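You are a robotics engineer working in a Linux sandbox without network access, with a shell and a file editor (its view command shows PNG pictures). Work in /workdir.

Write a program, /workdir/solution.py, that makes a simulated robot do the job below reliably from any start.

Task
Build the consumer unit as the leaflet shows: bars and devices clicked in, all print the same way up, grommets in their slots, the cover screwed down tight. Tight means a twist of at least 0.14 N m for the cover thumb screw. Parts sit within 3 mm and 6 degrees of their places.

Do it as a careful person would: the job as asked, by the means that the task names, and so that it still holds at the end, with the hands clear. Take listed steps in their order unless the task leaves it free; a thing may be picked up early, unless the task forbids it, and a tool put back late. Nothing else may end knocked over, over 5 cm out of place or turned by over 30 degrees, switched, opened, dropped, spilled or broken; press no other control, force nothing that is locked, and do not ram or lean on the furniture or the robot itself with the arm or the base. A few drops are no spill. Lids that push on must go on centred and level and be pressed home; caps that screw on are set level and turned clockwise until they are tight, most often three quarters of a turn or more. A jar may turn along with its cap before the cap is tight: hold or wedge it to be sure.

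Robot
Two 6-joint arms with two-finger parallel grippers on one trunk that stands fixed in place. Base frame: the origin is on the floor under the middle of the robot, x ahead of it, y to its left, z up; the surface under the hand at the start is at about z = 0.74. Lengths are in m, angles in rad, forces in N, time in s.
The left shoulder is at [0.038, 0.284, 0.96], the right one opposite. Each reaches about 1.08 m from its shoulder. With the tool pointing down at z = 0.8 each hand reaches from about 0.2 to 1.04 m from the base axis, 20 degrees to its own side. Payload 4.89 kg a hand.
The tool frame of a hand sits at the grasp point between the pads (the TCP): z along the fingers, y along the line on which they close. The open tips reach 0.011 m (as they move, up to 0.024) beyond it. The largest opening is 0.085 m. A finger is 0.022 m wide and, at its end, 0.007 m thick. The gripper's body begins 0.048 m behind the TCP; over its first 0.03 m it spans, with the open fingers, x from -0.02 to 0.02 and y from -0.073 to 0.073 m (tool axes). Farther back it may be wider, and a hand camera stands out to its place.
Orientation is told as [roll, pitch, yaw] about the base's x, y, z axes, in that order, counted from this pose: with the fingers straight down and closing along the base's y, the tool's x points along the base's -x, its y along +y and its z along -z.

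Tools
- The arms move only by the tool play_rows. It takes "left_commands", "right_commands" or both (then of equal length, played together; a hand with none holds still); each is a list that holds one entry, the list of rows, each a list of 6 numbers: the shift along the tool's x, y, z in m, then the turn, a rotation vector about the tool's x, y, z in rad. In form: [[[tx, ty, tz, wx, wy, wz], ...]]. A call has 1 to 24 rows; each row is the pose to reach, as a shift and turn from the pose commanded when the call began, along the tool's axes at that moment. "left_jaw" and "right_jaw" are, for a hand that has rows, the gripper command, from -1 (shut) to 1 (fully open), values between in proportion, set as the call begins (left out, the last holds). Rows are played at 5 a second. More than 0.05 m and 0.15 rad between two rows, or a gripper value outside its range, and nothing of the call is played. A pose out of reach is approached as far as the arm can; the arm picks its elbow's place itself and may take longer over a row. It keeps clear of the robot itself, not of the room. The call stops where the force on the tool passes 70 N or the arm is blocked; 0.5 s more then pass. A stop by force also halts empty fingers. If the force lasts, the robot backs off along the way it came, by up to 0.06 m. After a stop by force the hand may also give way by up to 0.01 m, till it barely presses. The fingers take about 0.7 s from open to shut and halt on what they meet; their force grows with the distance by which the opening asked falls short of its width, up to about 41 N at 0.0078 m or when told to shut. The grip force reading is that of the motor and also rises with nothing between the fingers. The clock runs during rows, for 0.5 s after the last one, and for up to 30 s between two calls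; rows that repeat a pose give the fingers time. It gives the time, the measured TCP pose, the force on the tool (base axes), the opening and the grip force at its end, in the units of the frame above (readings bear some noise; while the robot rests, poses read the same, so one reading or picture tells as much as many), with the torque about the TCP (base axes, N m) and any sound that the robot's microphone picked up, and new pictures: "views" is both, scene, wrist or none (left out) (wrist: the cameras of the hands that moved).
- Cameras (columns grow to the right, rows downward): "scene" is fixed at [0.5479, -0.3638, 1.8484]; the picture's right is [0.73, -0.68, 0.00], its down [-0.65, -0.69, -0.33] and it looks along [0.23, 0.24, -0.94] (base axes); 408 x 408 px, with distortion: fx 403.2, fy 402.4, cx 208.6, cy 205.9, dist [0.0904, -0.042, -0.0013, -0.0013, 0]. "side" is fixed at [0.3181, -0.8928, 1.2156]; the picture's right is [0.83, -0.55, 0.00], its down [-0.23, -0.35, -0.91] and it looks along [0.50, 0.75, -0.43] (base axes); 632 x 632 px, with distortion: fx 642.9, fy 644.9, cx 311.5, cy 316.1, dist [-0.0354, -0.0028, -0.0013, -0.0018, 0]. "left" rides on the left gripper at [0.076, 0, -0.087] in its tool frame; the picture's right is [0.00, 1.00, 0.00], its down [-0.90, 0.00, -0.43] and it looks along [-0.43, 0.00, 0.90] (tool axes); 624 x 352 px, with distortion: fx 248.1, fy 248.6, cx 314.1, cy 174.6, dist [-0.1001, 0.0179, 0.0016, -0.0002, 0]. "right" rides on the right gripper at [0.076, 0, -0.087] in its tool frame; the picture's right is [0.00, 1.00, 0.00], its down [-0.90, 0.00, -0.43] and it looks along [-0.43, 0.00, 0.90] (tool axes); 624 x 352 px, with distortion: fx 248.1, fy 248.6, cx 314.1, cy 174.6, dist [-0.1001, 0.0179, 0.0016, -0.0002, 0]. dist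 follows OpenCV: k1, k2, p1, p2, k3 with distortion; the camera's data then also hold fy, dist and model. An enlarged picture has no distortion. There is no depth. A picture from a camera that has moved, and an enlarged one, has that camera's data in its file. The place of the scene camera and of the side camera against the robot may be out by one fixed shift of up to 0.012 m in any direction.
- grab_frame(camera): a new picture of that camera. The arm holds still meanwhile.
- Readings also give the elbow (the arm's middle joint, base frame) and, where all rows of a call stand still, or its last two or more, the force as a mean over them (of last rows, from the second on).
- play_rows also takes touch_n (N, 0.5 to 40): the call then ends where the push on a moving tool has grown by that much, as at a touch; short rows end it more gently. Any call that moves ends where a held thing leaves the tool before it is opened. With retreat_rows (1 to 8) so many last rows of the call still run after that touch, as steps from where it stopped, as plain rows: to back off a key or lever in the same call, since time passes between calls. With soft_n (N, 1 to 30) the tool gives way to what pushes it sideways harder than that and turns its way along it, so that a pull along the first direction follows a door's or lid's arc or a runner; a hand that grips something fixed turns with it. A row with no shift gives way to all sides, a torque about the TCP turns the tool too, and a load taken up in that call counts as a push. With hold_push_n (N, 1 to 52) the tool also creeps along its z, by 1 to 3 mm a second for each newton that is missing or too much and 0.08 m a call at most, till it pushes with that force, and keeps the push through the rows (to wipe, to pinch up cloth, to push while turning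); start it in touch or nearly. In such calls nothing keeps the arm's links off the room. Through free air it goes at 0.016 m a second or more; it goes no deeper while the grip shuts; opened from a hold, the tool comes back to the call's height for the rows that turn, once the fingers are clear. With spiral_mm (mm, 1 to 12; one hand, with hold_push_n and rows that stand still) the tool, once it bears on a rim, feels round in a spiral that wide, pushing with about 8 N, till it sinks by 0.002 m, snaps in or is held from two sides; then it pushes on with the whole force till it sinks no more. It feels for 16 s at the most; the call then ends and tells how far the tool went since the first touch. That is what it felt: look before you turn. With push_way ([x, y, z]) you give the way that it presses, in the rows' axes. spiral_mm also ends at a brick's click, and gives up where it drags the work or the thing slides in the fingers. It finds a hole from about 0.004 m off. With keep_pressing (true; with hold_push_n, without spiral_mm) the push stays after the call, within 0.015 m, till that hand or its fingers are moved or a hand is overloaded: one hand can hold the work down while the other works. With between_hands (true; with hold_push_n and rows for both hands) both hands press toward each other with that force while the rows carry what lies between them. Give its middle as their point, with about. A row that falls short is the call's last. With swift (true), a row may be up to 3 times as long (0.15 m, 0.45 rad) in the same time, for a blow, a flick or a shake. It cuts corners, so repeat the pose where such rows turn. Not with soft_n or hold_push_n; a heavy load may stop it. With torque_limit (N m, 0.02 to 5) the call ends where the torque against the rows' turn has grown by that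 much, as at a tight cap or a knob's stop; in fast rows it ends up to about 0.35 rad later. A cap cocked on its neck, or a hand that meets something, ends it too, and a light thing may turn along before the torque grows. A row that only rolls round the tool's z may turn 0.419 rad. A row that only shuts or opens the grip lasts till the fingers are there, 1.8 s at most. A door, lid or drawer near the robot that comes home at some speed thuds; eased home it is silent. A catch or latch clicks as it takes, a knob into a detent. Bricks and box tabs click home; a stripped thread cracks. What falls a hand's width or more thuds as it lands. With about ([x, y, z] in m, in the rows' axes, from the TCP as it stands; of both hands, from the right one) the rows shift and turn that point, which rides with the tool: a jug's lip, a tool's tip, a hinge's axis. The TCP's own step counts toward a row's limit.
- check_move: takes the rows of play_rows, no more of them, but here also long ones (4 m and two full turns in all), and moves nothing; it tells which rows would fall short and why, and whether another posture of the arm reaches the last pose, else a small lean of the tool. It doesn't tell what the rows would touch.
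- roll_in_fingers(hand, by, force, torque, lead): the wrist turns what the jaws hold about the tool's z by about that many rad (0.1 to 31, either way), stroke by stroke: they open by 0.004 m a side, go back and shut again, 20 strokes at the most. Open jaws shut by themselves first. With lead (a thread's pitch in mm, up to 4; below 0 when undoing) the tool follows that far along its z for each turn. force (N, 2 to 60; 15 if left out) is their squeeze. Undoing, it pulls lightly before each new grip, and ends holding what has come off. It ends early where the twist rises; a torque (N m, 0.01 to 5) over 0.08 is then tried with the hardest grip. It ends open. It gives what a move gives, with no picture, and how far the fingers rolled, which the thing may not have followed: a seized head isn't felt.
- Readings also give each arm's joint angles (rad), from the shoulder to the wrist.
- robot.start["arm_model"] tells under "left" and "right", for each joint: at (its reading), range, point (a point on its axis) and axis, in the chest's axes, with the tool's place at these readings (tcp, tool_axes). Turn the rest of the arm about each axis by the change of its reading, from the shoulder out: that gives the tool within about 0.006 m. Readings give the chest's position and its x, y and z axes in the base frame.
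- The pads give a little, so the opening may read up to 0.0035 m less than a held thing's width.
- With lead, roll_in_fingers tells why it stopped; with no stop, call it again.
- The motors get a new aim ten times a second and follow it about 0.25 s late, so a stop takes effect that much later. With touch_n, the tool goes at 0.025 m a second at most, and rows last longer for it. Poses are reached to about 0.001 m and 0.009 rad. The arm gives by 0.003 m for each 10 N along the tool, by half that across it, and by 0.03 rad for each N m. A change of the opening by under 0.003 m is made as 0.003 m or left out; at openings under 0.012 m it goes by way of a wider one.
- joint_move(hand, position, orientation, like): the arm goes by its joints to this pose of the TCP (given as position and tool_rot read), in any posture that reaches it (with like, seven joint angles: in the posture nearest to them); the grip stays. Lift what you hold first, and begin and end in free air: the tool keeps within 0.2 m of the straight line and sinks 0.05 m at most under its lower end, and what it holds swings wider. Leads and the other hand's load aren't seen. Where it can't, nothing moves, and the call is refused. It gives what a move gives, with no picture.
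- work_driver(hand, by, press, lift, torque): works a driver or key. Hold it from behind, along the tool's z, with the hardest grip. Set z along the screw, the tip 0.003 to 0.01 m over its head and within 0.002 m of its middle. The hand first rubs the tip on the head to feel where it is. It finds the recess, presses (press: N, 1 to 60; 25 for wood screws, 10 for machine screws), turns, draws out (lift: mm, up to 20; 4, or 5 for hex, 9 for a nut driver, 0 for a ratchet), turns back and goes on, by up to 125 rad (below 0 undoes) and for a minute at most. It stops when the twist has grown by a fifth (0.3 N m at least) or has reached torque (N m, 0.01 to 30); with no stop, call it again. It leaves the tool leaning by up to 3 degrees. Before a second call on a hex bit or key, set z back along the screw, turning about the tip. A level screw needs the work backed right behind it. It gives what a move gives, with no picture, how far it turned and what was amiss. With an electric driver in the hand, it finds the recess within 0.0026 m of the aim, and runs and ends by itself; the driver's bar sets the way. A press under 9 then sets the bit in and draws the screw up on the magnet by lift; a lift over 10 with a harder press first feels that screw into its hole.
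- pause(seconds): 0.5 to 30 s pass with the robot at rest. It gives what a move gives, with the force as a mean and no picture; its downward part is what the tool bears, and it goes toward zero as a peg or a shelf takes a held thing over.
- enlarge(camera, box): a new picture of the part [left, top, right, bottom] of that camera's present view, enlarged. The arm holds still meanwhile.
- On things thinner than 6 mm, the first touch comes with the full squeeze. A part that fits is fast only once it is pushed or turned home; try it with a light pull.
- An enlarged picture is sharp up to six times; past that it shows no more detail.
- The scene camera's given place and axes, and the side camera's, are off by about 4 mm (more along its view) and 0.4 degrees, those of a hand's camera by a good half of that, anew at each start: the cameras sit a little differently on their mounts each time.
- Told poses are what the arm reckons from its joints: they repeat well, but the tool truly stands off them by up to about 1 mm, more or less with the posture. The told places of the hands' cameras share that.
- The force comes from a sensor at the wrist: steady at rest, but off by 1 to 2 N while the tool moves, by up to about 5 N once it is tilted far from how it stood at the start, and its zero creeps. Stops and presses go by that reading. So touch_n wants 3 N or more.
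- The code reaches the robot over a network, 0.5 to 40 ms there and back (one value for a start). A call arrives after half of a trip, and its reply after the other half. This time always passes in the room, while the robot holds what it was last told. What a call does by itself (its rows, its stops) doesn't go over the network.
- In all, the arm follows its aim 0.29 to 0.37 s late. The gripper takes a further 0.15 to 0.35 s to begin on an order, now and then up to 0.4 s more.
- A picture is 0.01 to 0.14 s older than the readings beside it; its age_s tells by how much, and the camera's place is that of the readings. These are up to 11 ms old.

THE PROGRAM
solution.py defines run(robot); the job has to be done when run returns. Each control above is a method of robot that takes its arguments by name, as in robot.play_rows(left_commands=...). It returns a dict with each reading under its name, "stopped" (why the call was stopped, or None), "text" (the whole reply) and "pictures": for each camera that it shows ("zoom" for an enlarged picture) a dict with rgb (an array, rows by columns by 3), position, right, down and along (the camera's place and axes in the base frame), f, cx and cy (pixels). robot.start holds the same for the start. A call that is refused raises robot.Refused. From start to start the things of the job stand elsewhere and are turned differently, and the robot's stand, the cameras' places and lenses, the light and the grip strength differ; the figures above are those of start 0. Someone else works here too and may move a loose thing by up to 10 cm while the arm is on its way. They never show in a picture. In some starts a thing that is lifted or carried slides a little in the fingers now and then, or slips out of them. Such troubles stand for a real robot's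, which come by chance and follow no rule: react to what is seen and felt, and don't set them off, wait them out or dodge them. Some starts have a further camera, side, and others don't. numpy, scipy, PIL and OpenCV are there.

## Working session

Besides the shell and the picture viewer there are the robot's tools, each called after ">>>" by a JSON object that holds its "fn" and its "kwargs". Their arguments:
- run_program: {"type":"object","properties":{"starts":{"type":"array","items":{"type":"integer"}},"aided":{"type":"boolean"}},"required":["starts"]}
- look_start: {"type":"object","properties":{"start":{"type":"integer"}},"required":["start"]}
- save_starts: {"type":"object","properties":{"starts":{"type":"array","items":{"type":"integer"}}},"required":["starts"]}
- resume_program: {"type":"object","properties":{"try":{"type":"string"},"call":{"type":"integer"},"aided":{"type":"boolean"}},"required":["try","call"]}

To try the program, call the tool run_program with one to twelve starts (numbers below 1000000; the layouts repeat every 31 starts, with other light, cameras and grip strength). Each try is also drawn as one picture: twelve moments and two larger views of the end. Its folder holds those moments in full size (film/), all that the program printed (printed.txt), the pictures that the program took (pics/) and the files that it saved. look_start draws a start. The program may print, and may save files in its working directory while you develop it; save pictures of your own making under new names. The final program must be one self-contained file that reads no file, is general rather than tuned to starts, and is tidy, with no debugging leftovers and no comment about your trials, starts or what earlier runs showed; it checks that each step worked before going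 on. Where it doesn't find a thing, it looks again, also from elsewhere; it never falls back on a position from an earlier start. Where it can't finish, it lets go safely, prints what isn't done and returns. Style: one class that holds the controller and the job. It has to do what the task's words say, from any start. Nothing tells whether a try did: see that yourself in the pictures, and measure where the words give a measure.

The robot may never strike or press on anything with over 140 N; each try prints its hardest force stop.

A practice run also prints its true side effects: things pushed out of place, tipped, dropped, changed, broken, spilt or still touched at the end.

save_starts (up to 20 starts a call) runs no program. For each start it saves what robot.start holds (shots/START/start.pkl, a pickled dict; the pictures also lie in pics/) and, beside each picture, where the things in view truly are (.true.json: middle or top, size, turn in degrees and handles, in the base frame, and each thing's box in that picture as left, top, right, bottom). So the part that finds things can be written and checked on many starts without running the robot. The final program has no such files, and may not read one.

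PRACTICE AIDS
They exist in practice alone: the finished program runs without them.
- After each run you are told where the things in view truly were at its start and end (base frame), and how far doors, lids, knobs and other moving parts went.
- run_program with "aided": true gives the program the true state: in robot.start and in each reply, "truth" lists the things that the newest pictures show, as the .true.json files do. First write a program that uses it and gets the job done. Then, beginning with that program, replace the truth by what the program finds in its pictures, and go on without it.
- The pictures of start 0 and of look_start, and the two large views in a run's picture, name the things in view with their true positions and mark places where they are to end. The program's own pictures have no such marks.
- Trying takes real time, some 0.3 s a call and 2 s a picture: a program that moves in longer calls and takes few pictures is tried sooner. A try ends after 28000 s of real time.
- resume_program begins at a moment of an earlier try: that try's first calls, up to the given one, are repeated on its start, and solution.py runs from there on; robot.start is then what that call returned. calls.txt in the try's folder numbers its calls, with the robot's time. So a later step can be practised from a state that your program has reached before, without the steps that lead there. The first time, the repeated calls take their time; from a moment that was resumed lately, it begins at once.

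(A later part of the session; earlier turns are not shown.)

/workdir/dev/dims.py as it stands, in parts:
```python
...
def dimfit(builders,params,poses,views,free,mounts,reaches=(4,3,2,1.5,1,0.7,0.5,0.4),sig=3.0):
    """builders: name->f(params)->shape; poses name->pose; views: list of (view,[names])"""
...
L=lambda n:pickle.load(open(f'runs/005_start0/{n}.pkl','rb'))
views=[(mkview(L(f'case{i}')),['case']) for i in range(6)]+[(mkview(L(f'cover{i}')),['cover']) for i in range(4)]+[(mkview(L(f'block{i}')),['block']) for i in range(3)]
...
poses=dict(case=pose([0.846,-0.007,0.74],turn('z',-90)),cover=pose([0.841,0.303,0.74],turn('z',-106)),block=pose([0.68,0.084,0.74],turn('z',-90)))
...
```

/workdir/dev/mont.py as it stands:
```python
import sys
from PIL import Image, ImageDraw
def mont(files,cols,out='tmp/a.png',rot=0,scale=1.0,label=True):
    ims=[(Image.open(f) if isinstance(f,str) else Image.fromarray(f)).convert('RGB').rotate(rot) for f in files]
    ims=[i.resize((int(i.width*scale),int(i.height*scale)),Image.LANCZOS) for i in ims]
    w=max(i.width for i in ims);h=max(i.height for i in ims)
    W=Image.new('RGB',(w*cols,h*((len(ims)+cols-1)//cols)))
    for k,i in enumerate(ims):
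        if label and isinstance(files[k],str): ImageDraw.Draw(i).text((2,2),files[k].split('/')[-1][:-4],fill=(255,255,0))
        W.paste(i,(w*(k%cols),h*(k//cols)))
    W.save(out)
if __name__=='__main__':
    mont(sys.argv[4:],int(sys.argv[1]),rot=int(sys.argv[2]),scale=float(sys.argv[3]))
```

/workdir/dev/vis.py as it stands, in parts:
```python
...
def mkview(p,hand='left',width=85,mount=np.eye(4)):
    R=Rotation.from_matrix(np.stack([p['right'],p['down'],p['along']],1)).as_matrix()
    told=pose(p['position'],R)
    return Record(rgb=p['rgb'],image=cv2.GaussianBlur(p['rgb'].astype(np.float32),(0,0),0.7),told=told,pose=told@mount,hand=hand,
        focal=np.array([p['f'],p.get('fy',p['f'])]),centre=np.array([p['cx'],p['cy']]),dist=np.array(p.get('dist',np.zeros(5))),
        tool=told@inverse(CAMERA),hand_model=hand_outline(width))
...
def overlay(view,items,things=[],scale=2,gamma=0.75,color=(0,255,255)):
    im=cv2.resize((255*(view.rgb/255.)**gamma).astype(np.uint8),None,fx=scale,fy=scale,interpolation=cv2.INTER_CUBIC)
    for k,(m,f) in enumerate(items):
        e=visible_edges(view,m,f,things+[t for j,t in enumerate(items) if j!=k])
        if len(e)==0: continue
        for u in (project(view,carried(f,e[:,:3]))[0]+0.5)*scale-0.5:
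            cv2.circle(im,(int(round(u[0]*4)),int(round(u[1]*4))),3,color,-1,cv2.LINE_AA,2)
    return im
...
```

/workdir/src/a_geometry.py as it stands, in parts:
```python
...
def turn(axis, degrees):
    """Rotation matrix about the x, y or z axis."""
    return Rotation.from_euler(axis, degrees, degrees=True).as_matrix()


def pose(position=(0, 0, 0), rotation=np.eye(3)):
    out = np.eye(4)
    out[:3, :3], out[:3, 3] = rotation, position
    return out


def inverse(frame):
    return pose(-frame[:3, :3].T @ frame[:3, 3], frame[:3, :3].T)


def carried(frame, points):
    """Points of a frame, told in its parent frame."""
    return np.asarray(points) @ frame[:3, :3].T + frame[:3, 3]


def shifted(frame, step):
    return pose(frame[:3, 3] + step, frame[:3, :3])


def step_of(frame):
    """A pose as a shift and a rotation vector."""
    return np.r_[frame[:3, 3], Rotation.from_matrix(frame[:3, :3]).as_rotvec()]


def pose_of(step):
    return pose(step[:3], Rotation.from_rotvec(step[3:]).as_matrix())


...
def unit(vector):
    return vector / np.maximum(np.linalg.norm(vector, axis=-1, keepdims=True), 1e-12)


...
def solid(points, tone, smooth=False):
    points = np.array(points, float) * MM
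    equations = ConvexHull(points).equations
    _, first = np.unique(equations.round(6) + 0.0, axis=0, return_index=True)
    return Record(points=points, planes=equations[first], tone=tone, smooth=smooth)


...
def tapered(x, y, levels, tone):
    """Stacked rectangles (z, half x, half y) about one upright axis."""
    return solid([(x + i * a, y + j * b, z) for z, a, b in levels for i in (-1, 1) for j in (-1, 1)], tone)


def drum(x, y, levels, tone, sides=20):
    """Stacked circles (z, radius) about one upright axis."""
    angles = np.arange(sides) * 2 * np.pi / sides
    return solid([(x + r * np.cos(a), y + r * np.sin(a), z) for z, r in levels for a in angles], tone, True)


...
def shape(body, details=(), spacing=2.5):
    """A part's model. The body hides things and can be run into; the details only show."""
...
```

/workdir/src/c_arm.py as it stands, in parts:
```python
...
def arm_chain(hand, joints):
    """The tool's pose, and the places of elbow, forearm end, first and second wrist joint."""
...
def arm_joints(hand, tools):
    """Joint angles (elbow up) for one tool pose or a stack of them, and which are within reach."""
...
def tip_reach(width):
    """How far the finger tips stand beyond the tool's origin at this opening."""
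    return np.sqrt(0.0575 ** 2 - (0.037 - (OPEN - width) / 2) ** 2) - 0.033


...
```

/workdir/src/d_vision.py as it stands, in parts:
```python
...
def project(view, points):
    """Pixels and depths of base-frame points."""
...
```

View /workdir/tmp/a.png

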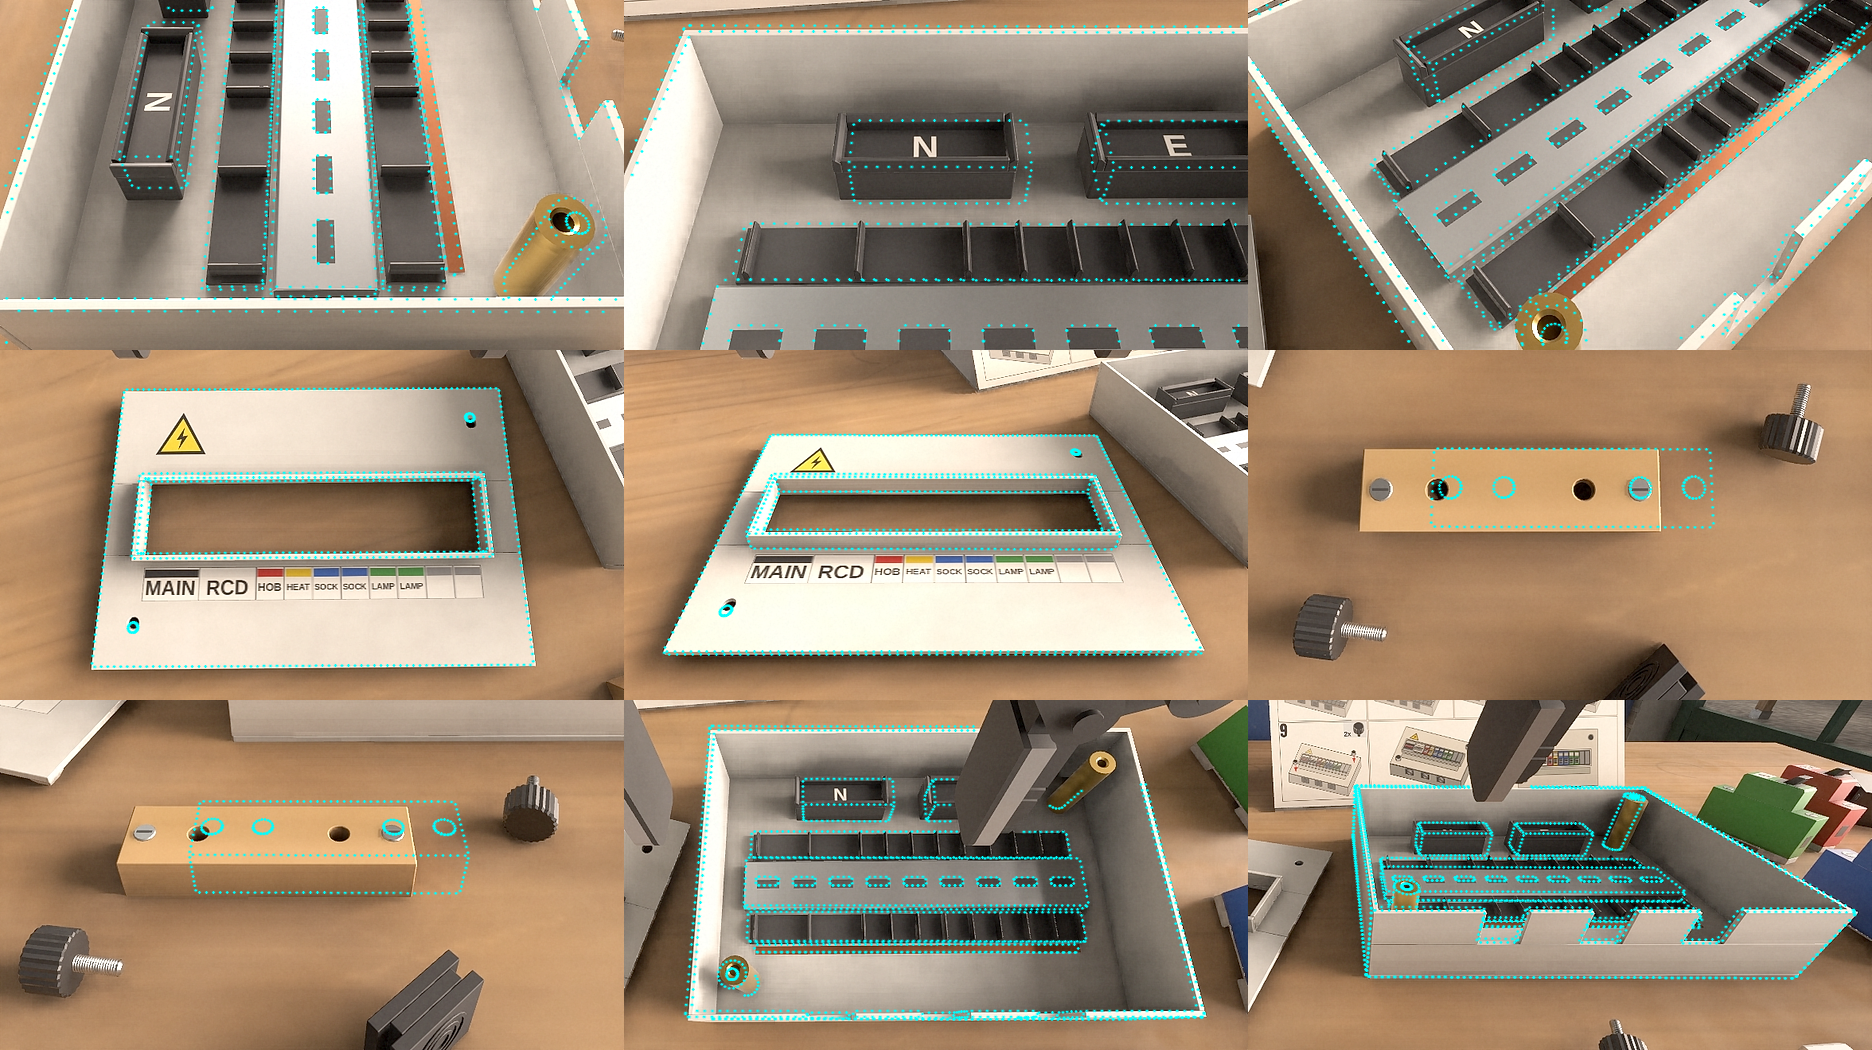

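```bash
cd /workdir; cat > dev/dims2.py <<'E'
from dims import *
P.update(n=-50,e=40,py=65,qy=65,bx=50,by=14,bh=25,bs=44,hz=27)
poses['block']=pose([0.6795,0.105,0.74],turn('z',-90))
mounts={'left':np.eye(4)}
P,M=dimfit(B,P,poses,views,['n','e','bx','by','bz','px','py'],mounts,reaches=(4,4,3,3,2,2,1.5,1))
P,M=dimfit(B,P,poses,views,list(P),mounts,reaches=(2,1.5,1,1,0.7,0.5,0.4))
mont([overlay(v,[(M[n],poses[n]) for n in ns],scale=1) for v,ns in [views[i] for i in (2,4,1,7,10,11)]],3,rot=180)
pickle.dump((P,poses,mounts),open('tmp/dims.pkl','wb'))
E
time python3 dev/dims2.py
```

```text
n=-49.96(0.07) e=40.22(0.10) bx=50.89(0.06) by=13.95(0.03) bz=17.53(0.07) px=112.23(0.04) py=64.19(0.04)
case [ 0.8454 -0.0077  0.74  ] -89.54
cover [0.8404 0.3027 0.74  ] -105.82
block [0.6796 0.1045 0.74  ] -89.96
left [-0.9042 -0.1326 -0.7445 -2.7081  2.6383  0.4393]
wall=2.81(0.02) floor=3.65(0.05) top=53.42(0.03) slotz=29.35(0.07) slot=12.41(0.03) railx=116.13(0.04) raily=16.81(0.02) railz=10.74(0.04) ry=-0.05(0.02) px=112.21(0.03) py=63.98(0.03) pr=8.05(0.02) pz=53.43(0.04) hr=3.73(0.04) n=-50.12(0.05) e=40.17(0.07) hx=31.17(0.04) hy=60.37(0.05) hw=8.56(0.03) hz=27.56(0.08) sx=112.12(0.05) s0=19.83(0.02) s1=40.15(0.02) sz=4.64(0.05) cx=108.44(0.20) c0=-47.08(0.02) c1=-41.38(0.03) cz=3.79(0.07) v0=7.89(0.08) v1=10.21(0.04) v2=22.56(0.05) wx=109.22(0.05) wy=23.28(0.03) wt=3.29(0.04) wc=-0.18(0.04) qx=111.82(0.07) qy=63.92(0.08) qr=3.31(0.05) bx=50.84(0.05) by=13.91(0.03) bz=17.20(0.05) bh=25.03(0.05) br=3.67(0.03) bs=44.10(0.06) bsr=3.88(0.04)
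case [ 0.8454 -0.0078  0.74  ] -89.57
cover [0.8403 0.3027 0.74  ] -105.79
block [0.6794 0.1045 0.74  ] -89.99
left [-0.7964 -0.483  -0.3147 -2.3652  1.9825  0.6599]
real	1m40.913s
user	1m40.763s
sys	0m4.884s
```

View /workdir/tmp/a.png

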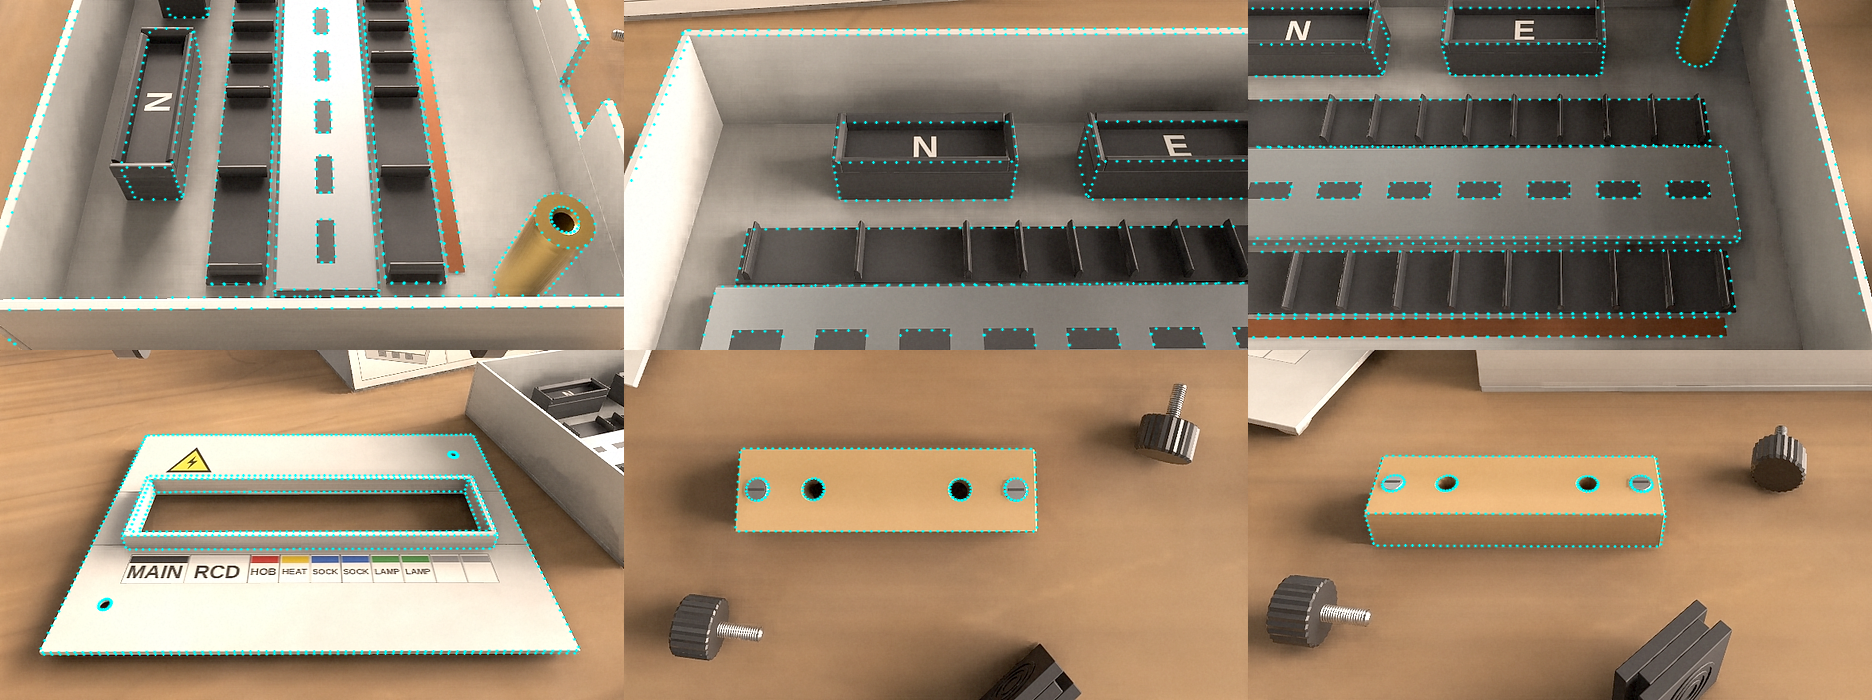

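```bash
cd /workdir; cat > dev/dims3.py <<'E'
from dims import *
def device(hw,toggle=True):
    def f(P):
        g=Record(**P); h=hw-g.gap
        body=[tapered(0,0,[(g.z1,h-g.tp,g.L),(g.z2,h,g.L),(g.z3,h,g.L)],'white'),tapered(0,0,[(g.z3,h,g.N),(g.z4-g.ch,h,g.N),(g.z4,h-g.ch2,g.N-g.ch)],'white')]
        body+=[tapered(0,s*(g.L+g.f0)/2,[(0,h-g.ft-g.fc,(g.L-g.f0)/2-g.fc),(g.fc,h-g.ft,(g.L-g.f0)/2),(g.z1,h-g.ft,(g.L-g.f0)/2)],'grey') for s in(-1,1)]
        if toggle: body+=[solid([(s*(h-g.tw),y,z) for s in(-1,1) for y,z in((g.t0,g.z4),(g.t1,g.z4),(g.t2,g.tz),(g.t3,g.tz))],'dark')]
        det=[box((g.lw-h,h-g.lw),(g.l0,g.l1),(g.z4,g.z4+.2),'grey'),box((g.tw-h,h-g.tw),(g.w0,g.w1),(g.z4,g.z4+.2),'dark')] if toggle else []
        return shape(body,det,2.5)
    return f
def bar(P):
    g=Record(**P)
    return shape([tapered(0,0,[(0,g.ax-g.ac,g.ay-g.ac),(g.ac,g.ax,g.ay),(g.az,g.ax,g.ay)],'blue'),box((-g.ex,g.ex),(-g.ey,g.ey),(g.az,g.ez),'brass')],[],2)
def grom(P):
    g=Record(**P)
    return shape([box((-g.gx,g.gx),(s*g.g0,s*g.g1),(0,g.gz),'dark') for s in(-1,1)]+[box((-g.kx,g.kx),(-g.g0,g.g0),(4,g.kz),'grey')],[],1.5)
def screw(P):
    g=Record(**P)
    return shape([drum(0,0,[(0,g.R-.8),(.8,g.R),(g.H-.8,g.R),(g.H,g.R-.8)],'dark'),drum(0,0,[(-g.S,g.r),(0,g.r)],'grey',12)],[],1.5)
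P=dict(gap=.2,z1=6.5,z2=9,z3=46,z4=66,tp=1,L=40,N=22.5,ch=1.5,ch2=1.2,f0=18,ft=1,fc=1.2,tw=3,t0=-10.5,t1=-4.5,t2=-16.5,t3=-11.5,tz=73.5,lw=1.5,l0=6,l1=17,w0=-16,w1=0,
   ax=28,ay=7,az=21,ac=1.2,ex=25,ey=4,ez=24,gx=16,g0=2.1,g1=6,gz=28,kx=11.7,kz=28,R=10,H=12,S=14,r=2)
B=dict(rcd=device(18),iso=device(18),yel=device(9),blank=device(9,False),bar=bar,grom=grom,s1=screw,s2=screw)
def lying(c,yaw,h,mid,flip=1):
    R=turn('z',yaw)@turn('y',90*flip); return pose(np.array([c[0],c[1],0.74+h])-R@[0,0,mid],R)
_,_,m0=pickle.load(open('tmp/dims.pkl','rb'))
poses=dict(rcd=lying([0.64,-0.264],208,0.0178,0.037),iso=lying([1.0,-0.438],-128+180,0.0178,0.037),yel=pose([0.822,-0.392,0.74],turn('z',-84)),blank=lying([0.763,-0.53],198,0.0088,0.033),
  bar=pose([0.711,-0.4335,0.747],turn('z',1)@turn('x',-90)),grom=pose([0.68,0.428,0.74],turn('z',-22)))
poses['rcd']=poses['rcd']@pose((0,0,0),turn('z',180))
views=[(mkview(L(f'{n}{i}'),'right'),[n]) for n,k in dict(rcd=5,blank=5,bar=5,yel=5,iso=2).items() for i in range(k)]+[(mkview(L(f'grom{i}'),'left',85,m0['left']),['grom']) for i in range(5)]
def tri(obs):
    from scipy.optimize import least_squares
    return least_squares(lambda X:np.concatenate([project(v,X[None])[0][0]-u for v,u in obs]),[0.68,0.1,0.75]).x
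vs={n:mkview(L(n),'left',85,m0['left']) for n in 'screw0 screw1 screw2 screwb0 screwb1 screwb2'.split()}
def px(x,y,col,row): return np.array([623-(x-561*col)/0.9,349-(y-315*row)/0.9])
tip=tri([(vs['screwb0'],px(1479,1153,2,3)),(vs['screwb1'],px(361,1458,0,4)),(vs['screwb2'],px(905,1360,1,4))])
base=tri([(vs['screwb0'],px(1382,1143,2,3)),(vs['screwb1'],px(260,1451,0,4))]); print(tip,base)
def sp(base,tip):
    z=unit((base-tip)*[1,1,0]); return pose([base[0],base[1],0.7498],np.stack([np.cross(UP,z),UP,z],1))
poses['s2']=sp(base,tip); views+=[(vs['screwb%d'%i],['s2']) for i in range(3)]
mounts={'left':m0['left'],'right':np.eye(4)}
P,M=dimfit(B,P,poses,views,[],mounts,reaches=(3,3,2,2,1.5,1))
P,M=dimfit(B,P,poses,views,list(P),mounts,reaches=(1.5,1,0.7,0.5,0.4),sig=1)
mont([overlay(v,[(M[n],poses[n]) for n in ns],scale=1) for v,ns in [views[i] for i in (0,1,6,13,17,18,21,25,28)]],3,rot=180)
E
time python3 dev/dims3.py
```

```text
[0.6316 0.1465 0.75  ] [0.633  0.1618 0.75  ]

rcd [ 0.6724 -0.2474  0.7578] -1.25
iso [ 0.9767 -0.4673  0.7578] 51.56
yel [ 0.8218 -0.3929  0.74  ] -83.6
blank [ 0.7942 -0.5201  0.7488] -162.28
bar [ 0.7107 -0.4335  0.747 ] 1.01
grom [0.6791 0.4279 0.74  ] -21.39
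s2 [0.6335 0.162  0.7498] 173.49
left [-0.3802 -0.3448 -0.8428 -3.8697 -0.2654 -1.0699]
right [ 1.0427 -1.6255  3.7234 -5.2938 -6.8635  3.3743]
gap=0.30(0.02) z1=6.64(0.03) z2=9.29(0.03) z3=45.80(0.04) z4=65.80(0.06) tp=1.61(0.05) L=39.92(0.04) N=22.41(0.03) ch=1.34(0.03) ch2=0.86(0.03) f0=17.86(0.06) ft=1.48(0.03) fc=1.19(0.03) tw=3.00(0.04) t0=-11.73(0.17) t1=-4.45(0.23) t2=-16.18(0.06) t3=-11.07(0.08) tz=73.67(0.08) lw=1.27(0.06) l0=6.54(0.05) l1=17.64(0.06) w0=-16.01(0.06) w1=1.02(0.05) ax=27.88(0.04) ay=6.98(0.03) az=20.78(0.04) ac=1.04(0.03) ex=24.95(0.07) ey=3.37(0.05) ez=24.60(0.04) gx=15.40(0.10) g0=2.03(0.02) g1=5.77(0.04) gz=26.60(0.10) kx=11.26(0.09) kz=26.95(0.10) R=9.71(0.07) H=11.96(0.08) S=13.46(0.11) r=2.14(0.05)
rcd [ 0.6723 -0.2474  0.7578] -1.25
iso [ 0.9766 -0.4673  0.7578] 51.52
yel [ 0.8217 -0.3929  0.74  ] -83.66
blank [ 0.7942 -0.5202  0.7488] -162.37
bar [ 0.7107 -0.4334  0.747 ] 0.93
grom [0.6791 0.4278 0.74  ] -21.23
s2 [0.6334 0.1619 0.7498] 173.33
left [-0.7917 -2.2622  7.2283 -3.8792  2.2616 -2.6453]
right [ 1.2007 -2.3689  4.2701 -7.8879 -7.6672  4.1903]
real	0m28.551s
user	0m29.395s
sys	0m0.270s
```

View /workdir/tmp/a.png

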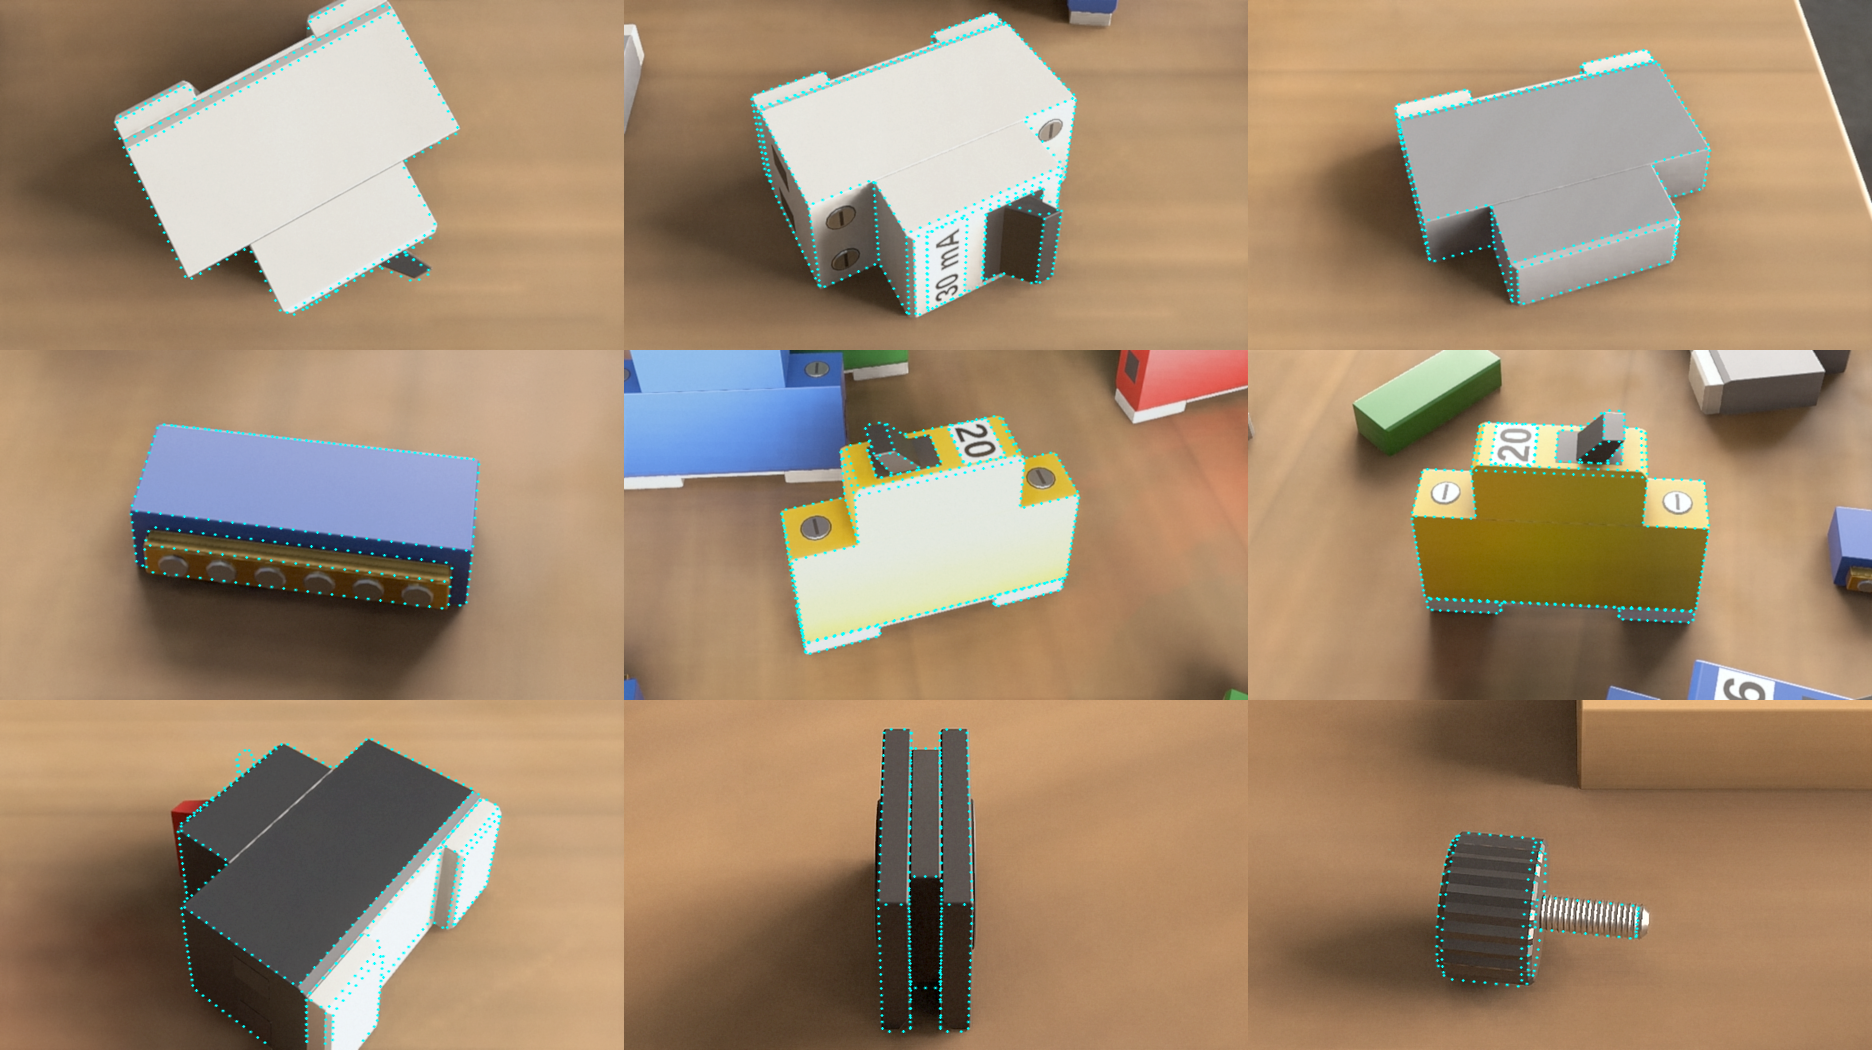

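```bash
cd /workdir; cat > dev/exp_base.py <<'E'
import time, pickle
from PIL import Image
class X:
    def __init__(s,robot):
        s.robot=robot; s.tool={}; s.width={}; s.force={}; s.read(robot.start); s.t0=time.time()
    def read(s,r):
        s.r=r
        for h in HANDS:
            s.tool[h]=pose(r[h+'_position'],Rotation.from_euler('xyz',r[h+'_tool_rot']).as_matrix()@POINT_DOWN); s.width[h]=r[h+'_width']; s.force[h]=np.array(r[h+'_wrist_force'])
        return r
    def follow(s,h,path,opening=None,**kw):
        aim=s.tool[h]
        for k in range(0,len(path),24):
            c=path[k:k+24]; a={h+'_commands':[[step_of(inverse(aim)@p).tolist() for p in c]]}
            if opening is not None: a[h+'_jaw']=float(np.clip(opening/OPEN*2-1,-1,1))
            r=s.read(s.robot.play_rows(**a,**kw)); aim=c[-1]
            if r['stopped']: break
        return r
    def line(s,h,T,step=0.045,hold=1,**kw):
        d=step_of(inverse(s.tool[h])@T); n=int(max(np.linalg.norm(d[:3])/step,np.linalg.norm(d[3:])/0.14))+1
        return s.follow(h,[s.tool[h]@pose_of(d*(i+1)/n) for i in range(n)]+[T]*hold,**kw)
    def swing(s,h,T,**kw):
        a=arm_joints(h,s.tool[h])[0]; b,ok=arm_joints(h,T)
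        if not ok: print('unreachable',b)
        for n in range(1,200):
            p=[arm_chain(h,a+(b-a)*i/n)[0] for i in range(n+1)]
            if all(gap(u,v)[0]<0.047 and gap(u,v)[1]<0.14 for u,v in zip(p,p[1:])): break
        return s.follow(h,p[1:]+[T],**kw)
    def jaw(s,h,w): return s.follow(h,[s.tool[h]],opening=w)
    def rep(s,h,tag,ref=None):
        r=s.r; extra=[l for l in r['text'].split('\n') if not l.startswith(('left_','right_','chest','time_s')) and 'joints allow' not in l]
        d=np.array(r[h+'_position']) if ref is None else (np.array(r[h+'_position'])-ref[:3,3])*1000
        print(tag,r['time_s'],round(time.time()-s.t0),np.round(d,4 if ref is None else 1),'F',r[h+'_wrist_force'],'w',r[h+'_width'],r['stopped'],extra, {k:v for k,v in r.items() if not k.startswith(('left','right','chest','time_s','text','stopped','truth','pictures'))})
    def zoom(s,h,Xp,half,name):
        v=Record(pose=s.tool[h]@CAMERA,dist=np.zeros(5),focal=np.array([248.,248]),centre=np.array([314.,175]))
        u,d=project(v,np.array([Xp])); u=u[0]; w=half/d[0]*248
        p=s.robot.enlarge(camera=h,box=[int(b) for b in (max(0,u[0]-w*1.77),max(0,u[1]-w),min(624,u[0]+w*1.77),min(352,u[1]+w))])['pictures']['zoom']
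        Image.fromarray(p['rgb']).save(name+'.png'); pickle.dump(p,open(name+'.pkl','wb'))
    def truth(s,*names):
        r=s.robot.grab_frame(camera='scene'); print([(t['name'],t['centre'],t['yaw'],t['tilt']) for t in r['truth'] if any(n in t['name'] for n in names)])
def grip(tip,yaw,tilt,w):
    R=turn('z',yaw)@turn('y',tilt)@POINT_DOWN
    return pose(np.array(tip)*MM-R[:,2]*tip_reach(w*MM),R)
def back(T,d): return T@pose((0,0,-d))
def up(T,d): return shifted(T,UP*d)
CASE=pose([0.8454,-0.0078,0.74],turn('z',-89.57))
E
cat src/a_*.py src/c_*.py src/d_*.py dev/exp_base.py > solution.py; cat >> solution.py <<'E'
def run(robot):
    x=X(robot); h='left'
    # grommet
    P=pose([0.6791,0.4279,0.74],turn('z',-21.3)); G=grip((0,0,12),0,0,12)
    x.swing(h,up(P@G,0.06),opening=0.03); x.line(h,P@G); x.jaw(h,0); x.rep(h,'grom grip'); x.line(h,up(P@G,0.12))
    T=pose([0.62,0.0,0.98],turn('z',-90)@turn('y',-75)@POINT_DOWN); x.swing(h,T)
    c=carried(T@inverse(G),[0,0,0.0])
    for k,(yaw,tl) in enumerate([(90,-45),(50,-35)]):
        R=turn('z',yaw)@turn('y',tl)@POINT_DOWN; V=pose((0,0,0),R); V=pose(c-(V@CAMERA)[:3,3]-R@np.array([-0.25,0,0.968])*0.19,R)
        x.swing('right',V); x.zoom('right',c,0.02,'gb%d'%k)
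    x.swing('right',pose([0.55,-0.4,1.0],POINT_DOWN))
    S=CASE@pose(np.array([-60,-88.5,26])*MM,turn('z',0))@G
    x.swing(h,up(S,0.1)); x.line(h,up(S,0.033)); x.line(h,up(S,0.033)); x.rep(h,'above',S); x.zoom(h,S[:3,3]+[0,0,0.01],0.035,'gabove')
    x.line(h,up(S,-0.01),touch_n=4); x.rep(h,'touch',S)
    x.jaw(h,None); x.rep(h,'rest',S)
    for f in (10,20,30,45):
        x.follow(h,[x.tool[h]]*8,hold_push_n=f); x.rep(h,'push%d'%f,S)
    x.jaw(h,None); x.rep(h,'rest',S)
    x.jaw(h,0.03); x.line(h,up(S,0.08)); x.zoom(h,S[:3,3],0.035,'gafter'); x.truth('grommet','case')
    x.swing(h,pose([0.55,0.45,1.0],POINT_DOWN))
    # breaker
    h='right'; P=pose([0.8217,-0.3929,0.74],turn('z',-83.66)); G=grip((4,0,48),180,0,45)
    x.swing(h,up(P@G,0.06),opening=0.06); x.line(h,P@G); x.jaw(h,0); x.line(h,up(P@G,0.1))
    S=CASE@pose(np.array([81,0,5.5])*MM)@G
    x.swing(h,up(S,0.08)); x.line(h,up(S,0.015)); x.line(h,up(S,0.015)); x.rep(h,'above',S)
    x.line(h,up(S,-0.01),touch_n=4); x.rep(h,'touch',S)
    for f in (10,15,20,25,30,40,50):
        x.follow(h,[x.tool[h]]*8,hold_push_n=f); x.rep(h,'push%d'%f,S)
    x.jaw(h,None); x.rep(h,'rest',S)
    x.line(h,up(x.tool[h],0.006),touch_n=4); x.rep(h,'pull',S)
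    x.line(h,S); x.jaw(h,0.06); x.line(h,up(S,0.07)); x.truth('yellow','case')
    # bar: stand it up, regrip, seat
    P=pose([0.7107,-0.4334,0.747],turn('z',0.93)@turn('x',-90))@pose((0,0,0),turn('z',90))
    G=grip((-2,0,9.5),0,-45,56)
    if (P@G)[2,2]>0: G=grip((2,0,9.5),180,-45,56)
    print((P@G).round(3))
    x.swing(h,back(P@G,0.08),opening=0.07); x.line(h,P@G,touch_n=6); x.rep(h,'bar down',P@G); x.jaw(h,0); x.rep(h,'bar grip'); x.line(h,up(P@G,0.12)); x.zoom(h,x.tool[h][:3,3]-[0,0,0.01],0.04,'barheld')
    Q=pose([0.68,-0.40,0.74],turn('z',0))
    if (Q@G)[0,2]<0: Q=pose([0.68,-0.40,0.74],turn('z',180))
    x.swing(h,up(Q@G,0.1)); x.line(h,up(Q@G,0.008)); x.line(h,up(Q@G,-0.005),touch_n=4); x.rep(h,'bar set',Q@G); x.jaw(h,0.07); x.line(h,back(x.tool[h],0.06))
    Q=pose([0.68,-0.40,0.74]); G=grip((0,0,11),0,-15,56)
    x.swing(h,back(Q@G,0.07)); x.line(h,Q@G); x.jaw(h,0); x.rep(h,'bar grip'); x.line(h,up(Q@G,0.12))
    S=CASE@pose(np.array([40,60,20])*MM,turn('z',90))@G
    x.swing(h,up(S,0.08)); x.line(h,up(S,0.015)); x.line(h,up(S,0.015)); x.rep(h,'above',S); x.zoom(h,S[:3,3],0.04,'barabove')
    x.line(h,up(S,-0.01),touch_n=4); x.rep(h,'touch',S)
    for f in (10,20,30,45):
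        x.follow(h,[x.tool[h]]*8,hold_push_n=f,push_way=(x.tool[h][:3,:3].T@-UP).tolist()); x.rep(h,'push%d'%f,S)
    x.jaw(h,0.07); x.line(h,back(x.tool[h],0.07)); x.zoom(h,S[:3,3],0.04,'barafter'); x.truth('bar','case')
E
```

```text
(no output)
```

>>> {"fn": "run_program", "kwargs": {"starts": [0], "aided": true}}

```text
start 0: the program ran to its end; ended at 123 s after 74 calls; force stops 1, the hardest at 70 N; side effects: none; picture: runs/007_start0/film.png
truly, at the start (base frame, m): consumer unit case middle [0.846, -0.007, 0.767], turned -90.0 degrees; cable entry grommet middle [0.68, 0.428, 0.754], turned -22.0 degrees; cable entry grommet middle [0.671, 0.288, 0.754], turned 132.0 degrees; cable entry grommet middle [0.612, 0.06, 0.754], turned -50.0 degrees; consumer unit cover middle [0.841, 0.303, 0.751], turned -106.0 degrees; main isolator middle [1.0, -0.438, 0.758], turned -128.0 degrees; residual current device middle [0.64, -0.264, 0.758], turned 28.0 degrees; red plug-on breaker middle [0.949, -0.314, 0.777], turned -81.0 degrees; yellow plug-on breaker middle [0.822, -0.392, 0.777], turned -84.0 degrees; blue plug-on breaker middle [0.8, -0.225, 0.777], turned -90.0 degrees; blue plug-on breaker middle [0.763, -0.326, 0.777], turned -97.0 degrees; green plug-on breaker middle [0.927, -0.253, 0.777], turned -71.0 degrees; green plug-on breaker middle [0.791, -0.277, 0.777], turned -88.0 degrees; grey way blank middle [0.672, -0.123, 0.749], turned 4.0 degrees; grey way blank middle [0.763, -0.53, 0.749], turned 18.0 degrees; blue neutral bar middle [0.711, -0.421, 0.747], turned -179.0 degrees
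truly, at the end (base frame, m): consumer unit case middle [0.846, -0.007, 0.767], turned -90.0 degrees; cable entry grommet middle [0.758, 0.052, 0.78], turned -90.0 degrees; cable entry grommet middle [0.671, 0.288, 0.754], turned 132.0 degrees; cable entry grommet middle [0.612, 0.06, 0.754], turned -50.0 degrees; consumer unit cover middle [0.841, 0.303, 0.751], turned -106.0 degrees; main isolator middle [1.0, -0.438, 0.758], turned -128.0 degrees; residual current device middle [0.64, -0.264, 0.758], turned 28.0 degrees; red plug-on breaker middle [0.949, -0.314, 0.777], turned -81.0 degrees; yellow plug-on breaker middle [0.847, -0.088, 0.783], turned -90.0 degrees; blue plug-on breaker middle [0.8, -0.225, 0.777], turned -90.0 degrees; blue plug-on breaker middle [0.739, -0.372, 0.749], turned -103.0 degrees; green plug-on breaker middle [0.927, -0.253, 0.777], turned -71.0 degrees; green plug-on breaker middle [0.763, -0.307, 0.749], turned -105.0 degrees; grey way blank middle [0.672, -0.123, 0.749], turned 4.0 degrees; grey way blank middle [0.763, -0.53, 0.749], turned 18.0 degrees; blue neutral bar middle [0.715, -0.419, 0.747], turned -178.0 degrees
: the force on the tool changed by as much as was asked; the commanded pose now lies on the row's line, as far along as the tool got ['stops so far: 1, the hardest at 70 N', "stopped in row 2 (right hand): the force on the tool changed by as much as was asked; the commanded pose now lies on the row's line, as far along as the tool got"] {'stops so far': '1, the hardest at 70 N'}
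bar grip 85.6 98 [ 0.7101 -0.3887  0.7869] F [-3.1, 4.4, 15.3] w 0.0 None ['stops so far: 1, the hardest at 70 N'] {'stops so far': '1, the hardest at 70 N'}
bar set 93.8 107 [0.4 0.  0.7] F [0.2, -0.4, 0.6] w 0.0 stopped in row 2 (right hand): the force on the tool changed by as much as was asked; the commanded pose now lies on the row's line, as far along as the tool got ['stops so far: 1, the hardest at 70 N', "stopped in row 2 (right hand): the force on the tool changed by as much as was asked; the commanded pose now lies on the row's line, as far along as the tool got"] {'stops so far': '1, the hardest at 70 N'}
bar grip 101.3 113 [ 0.6747 -0.3996  0.7697] F [0.0, -0.3, -0.1] w 0.0 None ['stops so far: 1, the hardest at 70 N'] {'stops so far': '1, the hardest at 70 N'}
above 107.9 119 [-0.2 -0.4 16.1] F [0.0, 0.0, 0.1] w 0.0 None ['stops so far: 1, the hardest at 70 N'] {'stops so far': '1, the hardest at 70 N'}
touch 109.6 122 [-0.2 -0.3  3.9] F [0.4, -0.1, 0.2] w 0.0 stopped in row 1 (right hand): the force on the tool changed by as much as was asked; the commanded pose now lies on the row's line, as far along as the tool got ['stops so far: 1, the hardest at 70 N', "stopped in row 1 (right hand): the force on the tool changed by as much as was asked; the commanded pose now lies on the row's line, as far along as the tool got"] {'stops so far': '1, the hardest at 70 N'}
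push10 111.8 125 [-0.2 -0.3  3.9] F [-1.9, -1.2, 10.0] w 0.0 None ['stops so far: 1, the hardest at 70 N'] {'stops so far': '1, the hardest at 70 N'}
push20 114.1 128 [-0.3 -0.3  3.9] F [-4.4, -2.0, 19.7] w 0.0 None ['stops so far: 1, the hardest at 70 N'] {'stops so far': '1, the hardest at 70 N'}
push30 116.3 131 [-0.4 -0.3  3.9] F [-7.1, -3.8, 30.9] w 0.0 None ['stops so far: 1, the hardest at 70 N'] {'stops so far': '1, the hardest at 70 N'}
push45 118.6 135 [-0.4 -0.2  3.9] F [-11.3, -4.9, 44.9] w 0.0 None ['stops so far: 1, the hardest at 70 N'] {'stops so far': '1, the hardest at 70 N'}
[('consumer unit case', [0.846, -0.007, 0.767], -90.0, 0), ('blue neutral bar', [0.715, -0.419, 0.747], -178.0, 90)]
```

```bash
cd /workdir; d=$(ls -d runs/* | tail -1); head -32 $d/printed.txt | cut -c1-260;  python3 dev/mont.py 4 180 0.75 $d/g*.png $d/bar*.png
```

```text
grom grip 5.1 4 [0.6791 0.4271 0.777 ] F [0.2, 0.7, 0.2] w 0.0124 None [] {}
above 23.7 25 [ 0.1 -0.3 33.9] F [-0.6, 0.5, 0.4] w 0.0124 None [] {}
touch 26.2 28 [0.2 0.4 0.5] F [0.3, 0.8, 0.9] w 0.0124 stopped in row 1 (left hand): the force on the tool changed by as much as was asked; the commanded pose now lies on the row's line, as far along as the tool got ["stopped in row 1 (left hand): the force on
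rest 27.1 29 [0.1 0.4 0.5] F [0.0, 0.8, 0.1] w 0.0124 None [] {}
push10 29.3 32 [0.4 0.3 0.5] F [-2.1, 2.2, 10.4] w 0.0124 None [] {}
push20 31.6 35 [0.8 0.1 0.5] F [-1.6, 4.2, 21.0] w 0.0124 None [] {}
push30 33.8 38 [0.8 0.1 0.5] F [-4.0, 1.9, 29.6] w 0.0124 None [] {}
push45 36.1 41 [0.8 0.1 0.3] F [-9.4, 6.3, 46.2] w 0.0124 None [] {}
rest 36.9 43 [0.8 0.1 0.3] F [-9.4, 6.1, 46.1] w 0.0124 None [] {}
[('consumer unit case', [0.846, -0.007, 0.767], -90.0, 0), ('cable entry grommet', [0.758, 0.052, 0.78], -90.0, 0), ('cable entry grommet', [0.671, 0.288, 0.754], 132.0, 0), ('cable entry grommet', [0.612, 0.06, 0.754], -50.0, 0)]
above 56.7 61 [ 0.3  0.6 14.6] F [0.6, 0.0, -0.6] w 0.045 None [] {}
touch 58.3 63 [ 0.2 -0.1  0.4] F [-0.1, -0.1, 1.5] w 0.045 stopped in row 1 (right hand): the force on the tool changed by as much as was asked; the commanded pose now lies on the row's line, as far along as the tool got ["stopped in row 1 (right hand): the fo
push10 60.6 66 [ 0.8 -0.   0.5] F [-1.4, -1.1, 9.1] w 0.045 None [] {}
push15 62.8 69 [ 0.8 -0.1  0.4] F [1.7, 0.8, 11.5] w 0.045 None [] {}
push20 65.1 72 [ 0.9 -0.1 -0. ] F [-3.8, 0.2, 19.7] w 0.045 None [] {}
push25 67.3 76 [ 1.   0.1 -0.3] F [-3.6, -0.8, 26.1] w 0.045 None [] {}
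push30 69.6 79 [ 1.   0.1 -0.6] F [-3.6, -2.1, 29.1] w 0.045 None [] {}
push40 71.8 82 [ 1.1  0.1 -0.7] F [-7.3, -2.1, 39.0] w 0.045 None [] {}
push50 72.9 84 [ 1.4  0.2 -2.1] F [-4.1, -0.8, 3.6] w 0.045 stopped in row 3 (right hand): the force on the tool passed its limit at 70 N (the readings are from after the stop); the commanded pose is now the measured one ['stops so far: 1, the hardest at 70 N'
rest 73.7 85 [ 1.5  0.2 -2. ] F [-3.3, -0.9, 3.1] w 0.045 None ['stops so far: 1, the hardest at 70 N'] {'stops so far': '1, the hardest at 70 N'}
pull 74.8 87 [ 2.3 -0.   2.5] F [0.2, -0.1, -1.3] w 0.045 None ['stops so far: 1, the hardest at 70 N'] {'stops so far': '1, the hardest at 70 N'}
[('consumer unit case', [0.846, -0.007, 0.767], -90.0, 0), ('yellow plug-on breaker', [0.847, -0.088, 0.783], -90.0, 0)]
[[ 0.011 -1.     0.011  0.71 ]
 [-0.707 -0.016 -0.707 -0.41 ]
 [ 0.707 -0.    -0.707  0.763]
 [ 0.     0.     0.     1.   ]]
bar down 83.8 96 [-0.3 18.7 18.2] F [0.3, 1.7, 2.0] w 0.0701 stopped in row 2 (right hand): the force on the tool changed by as much as was asked; the commanded pose now lies on the row's line, as far along as the tool got ['stops so far: 1, the hardest at 70 
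bar grip 85.6 98 [ 0.7101 -0.3887  0.7869] F [-3.1, 4.4, 15.3] w 0.0 None ['stops so far: 1, the hardest at 70 N'] {'stops so far': '1, the hardest at 70 N'}
bar set 93.8 107 [0.4 0.  0.7] F [0.2, -0.4, 0.6] w 0.0 stopped in row 2 (right hand): the force on the tool changed by as much as was asked; the commanded pose now lies on the row's line, as far along as the tool got ['stops so far: 1, the hardest at 70 N', "
bar grip 101.3 113 [ 0.6747 -0.3996  0.7697] F [0.0, -0.3, -0.1] w 0.0 None ['stops so far: 1, the hardest at 70 N'] {'stops so far': '1, the hardest at 70 N'}
above 107.9 119 [-0.2 -0.4 16.1] F [0.0, 0.0, 0.1] w 0.0 None ['stops so far: 1, the hardest at 70 N'] {'stops so far': '1, the hardest at 70 N'}
touch 109.6 122 [-0.2 -0.3  3.9] F [0.4, -0.1, 0.2] w 0.0 stopped in row 1 (right hand): the force on the tool changed by as much as was asked; the commanded pose now lies on the row's line, as far along as the tool got ['stops so far: 1, the hardest at 70 N',
```

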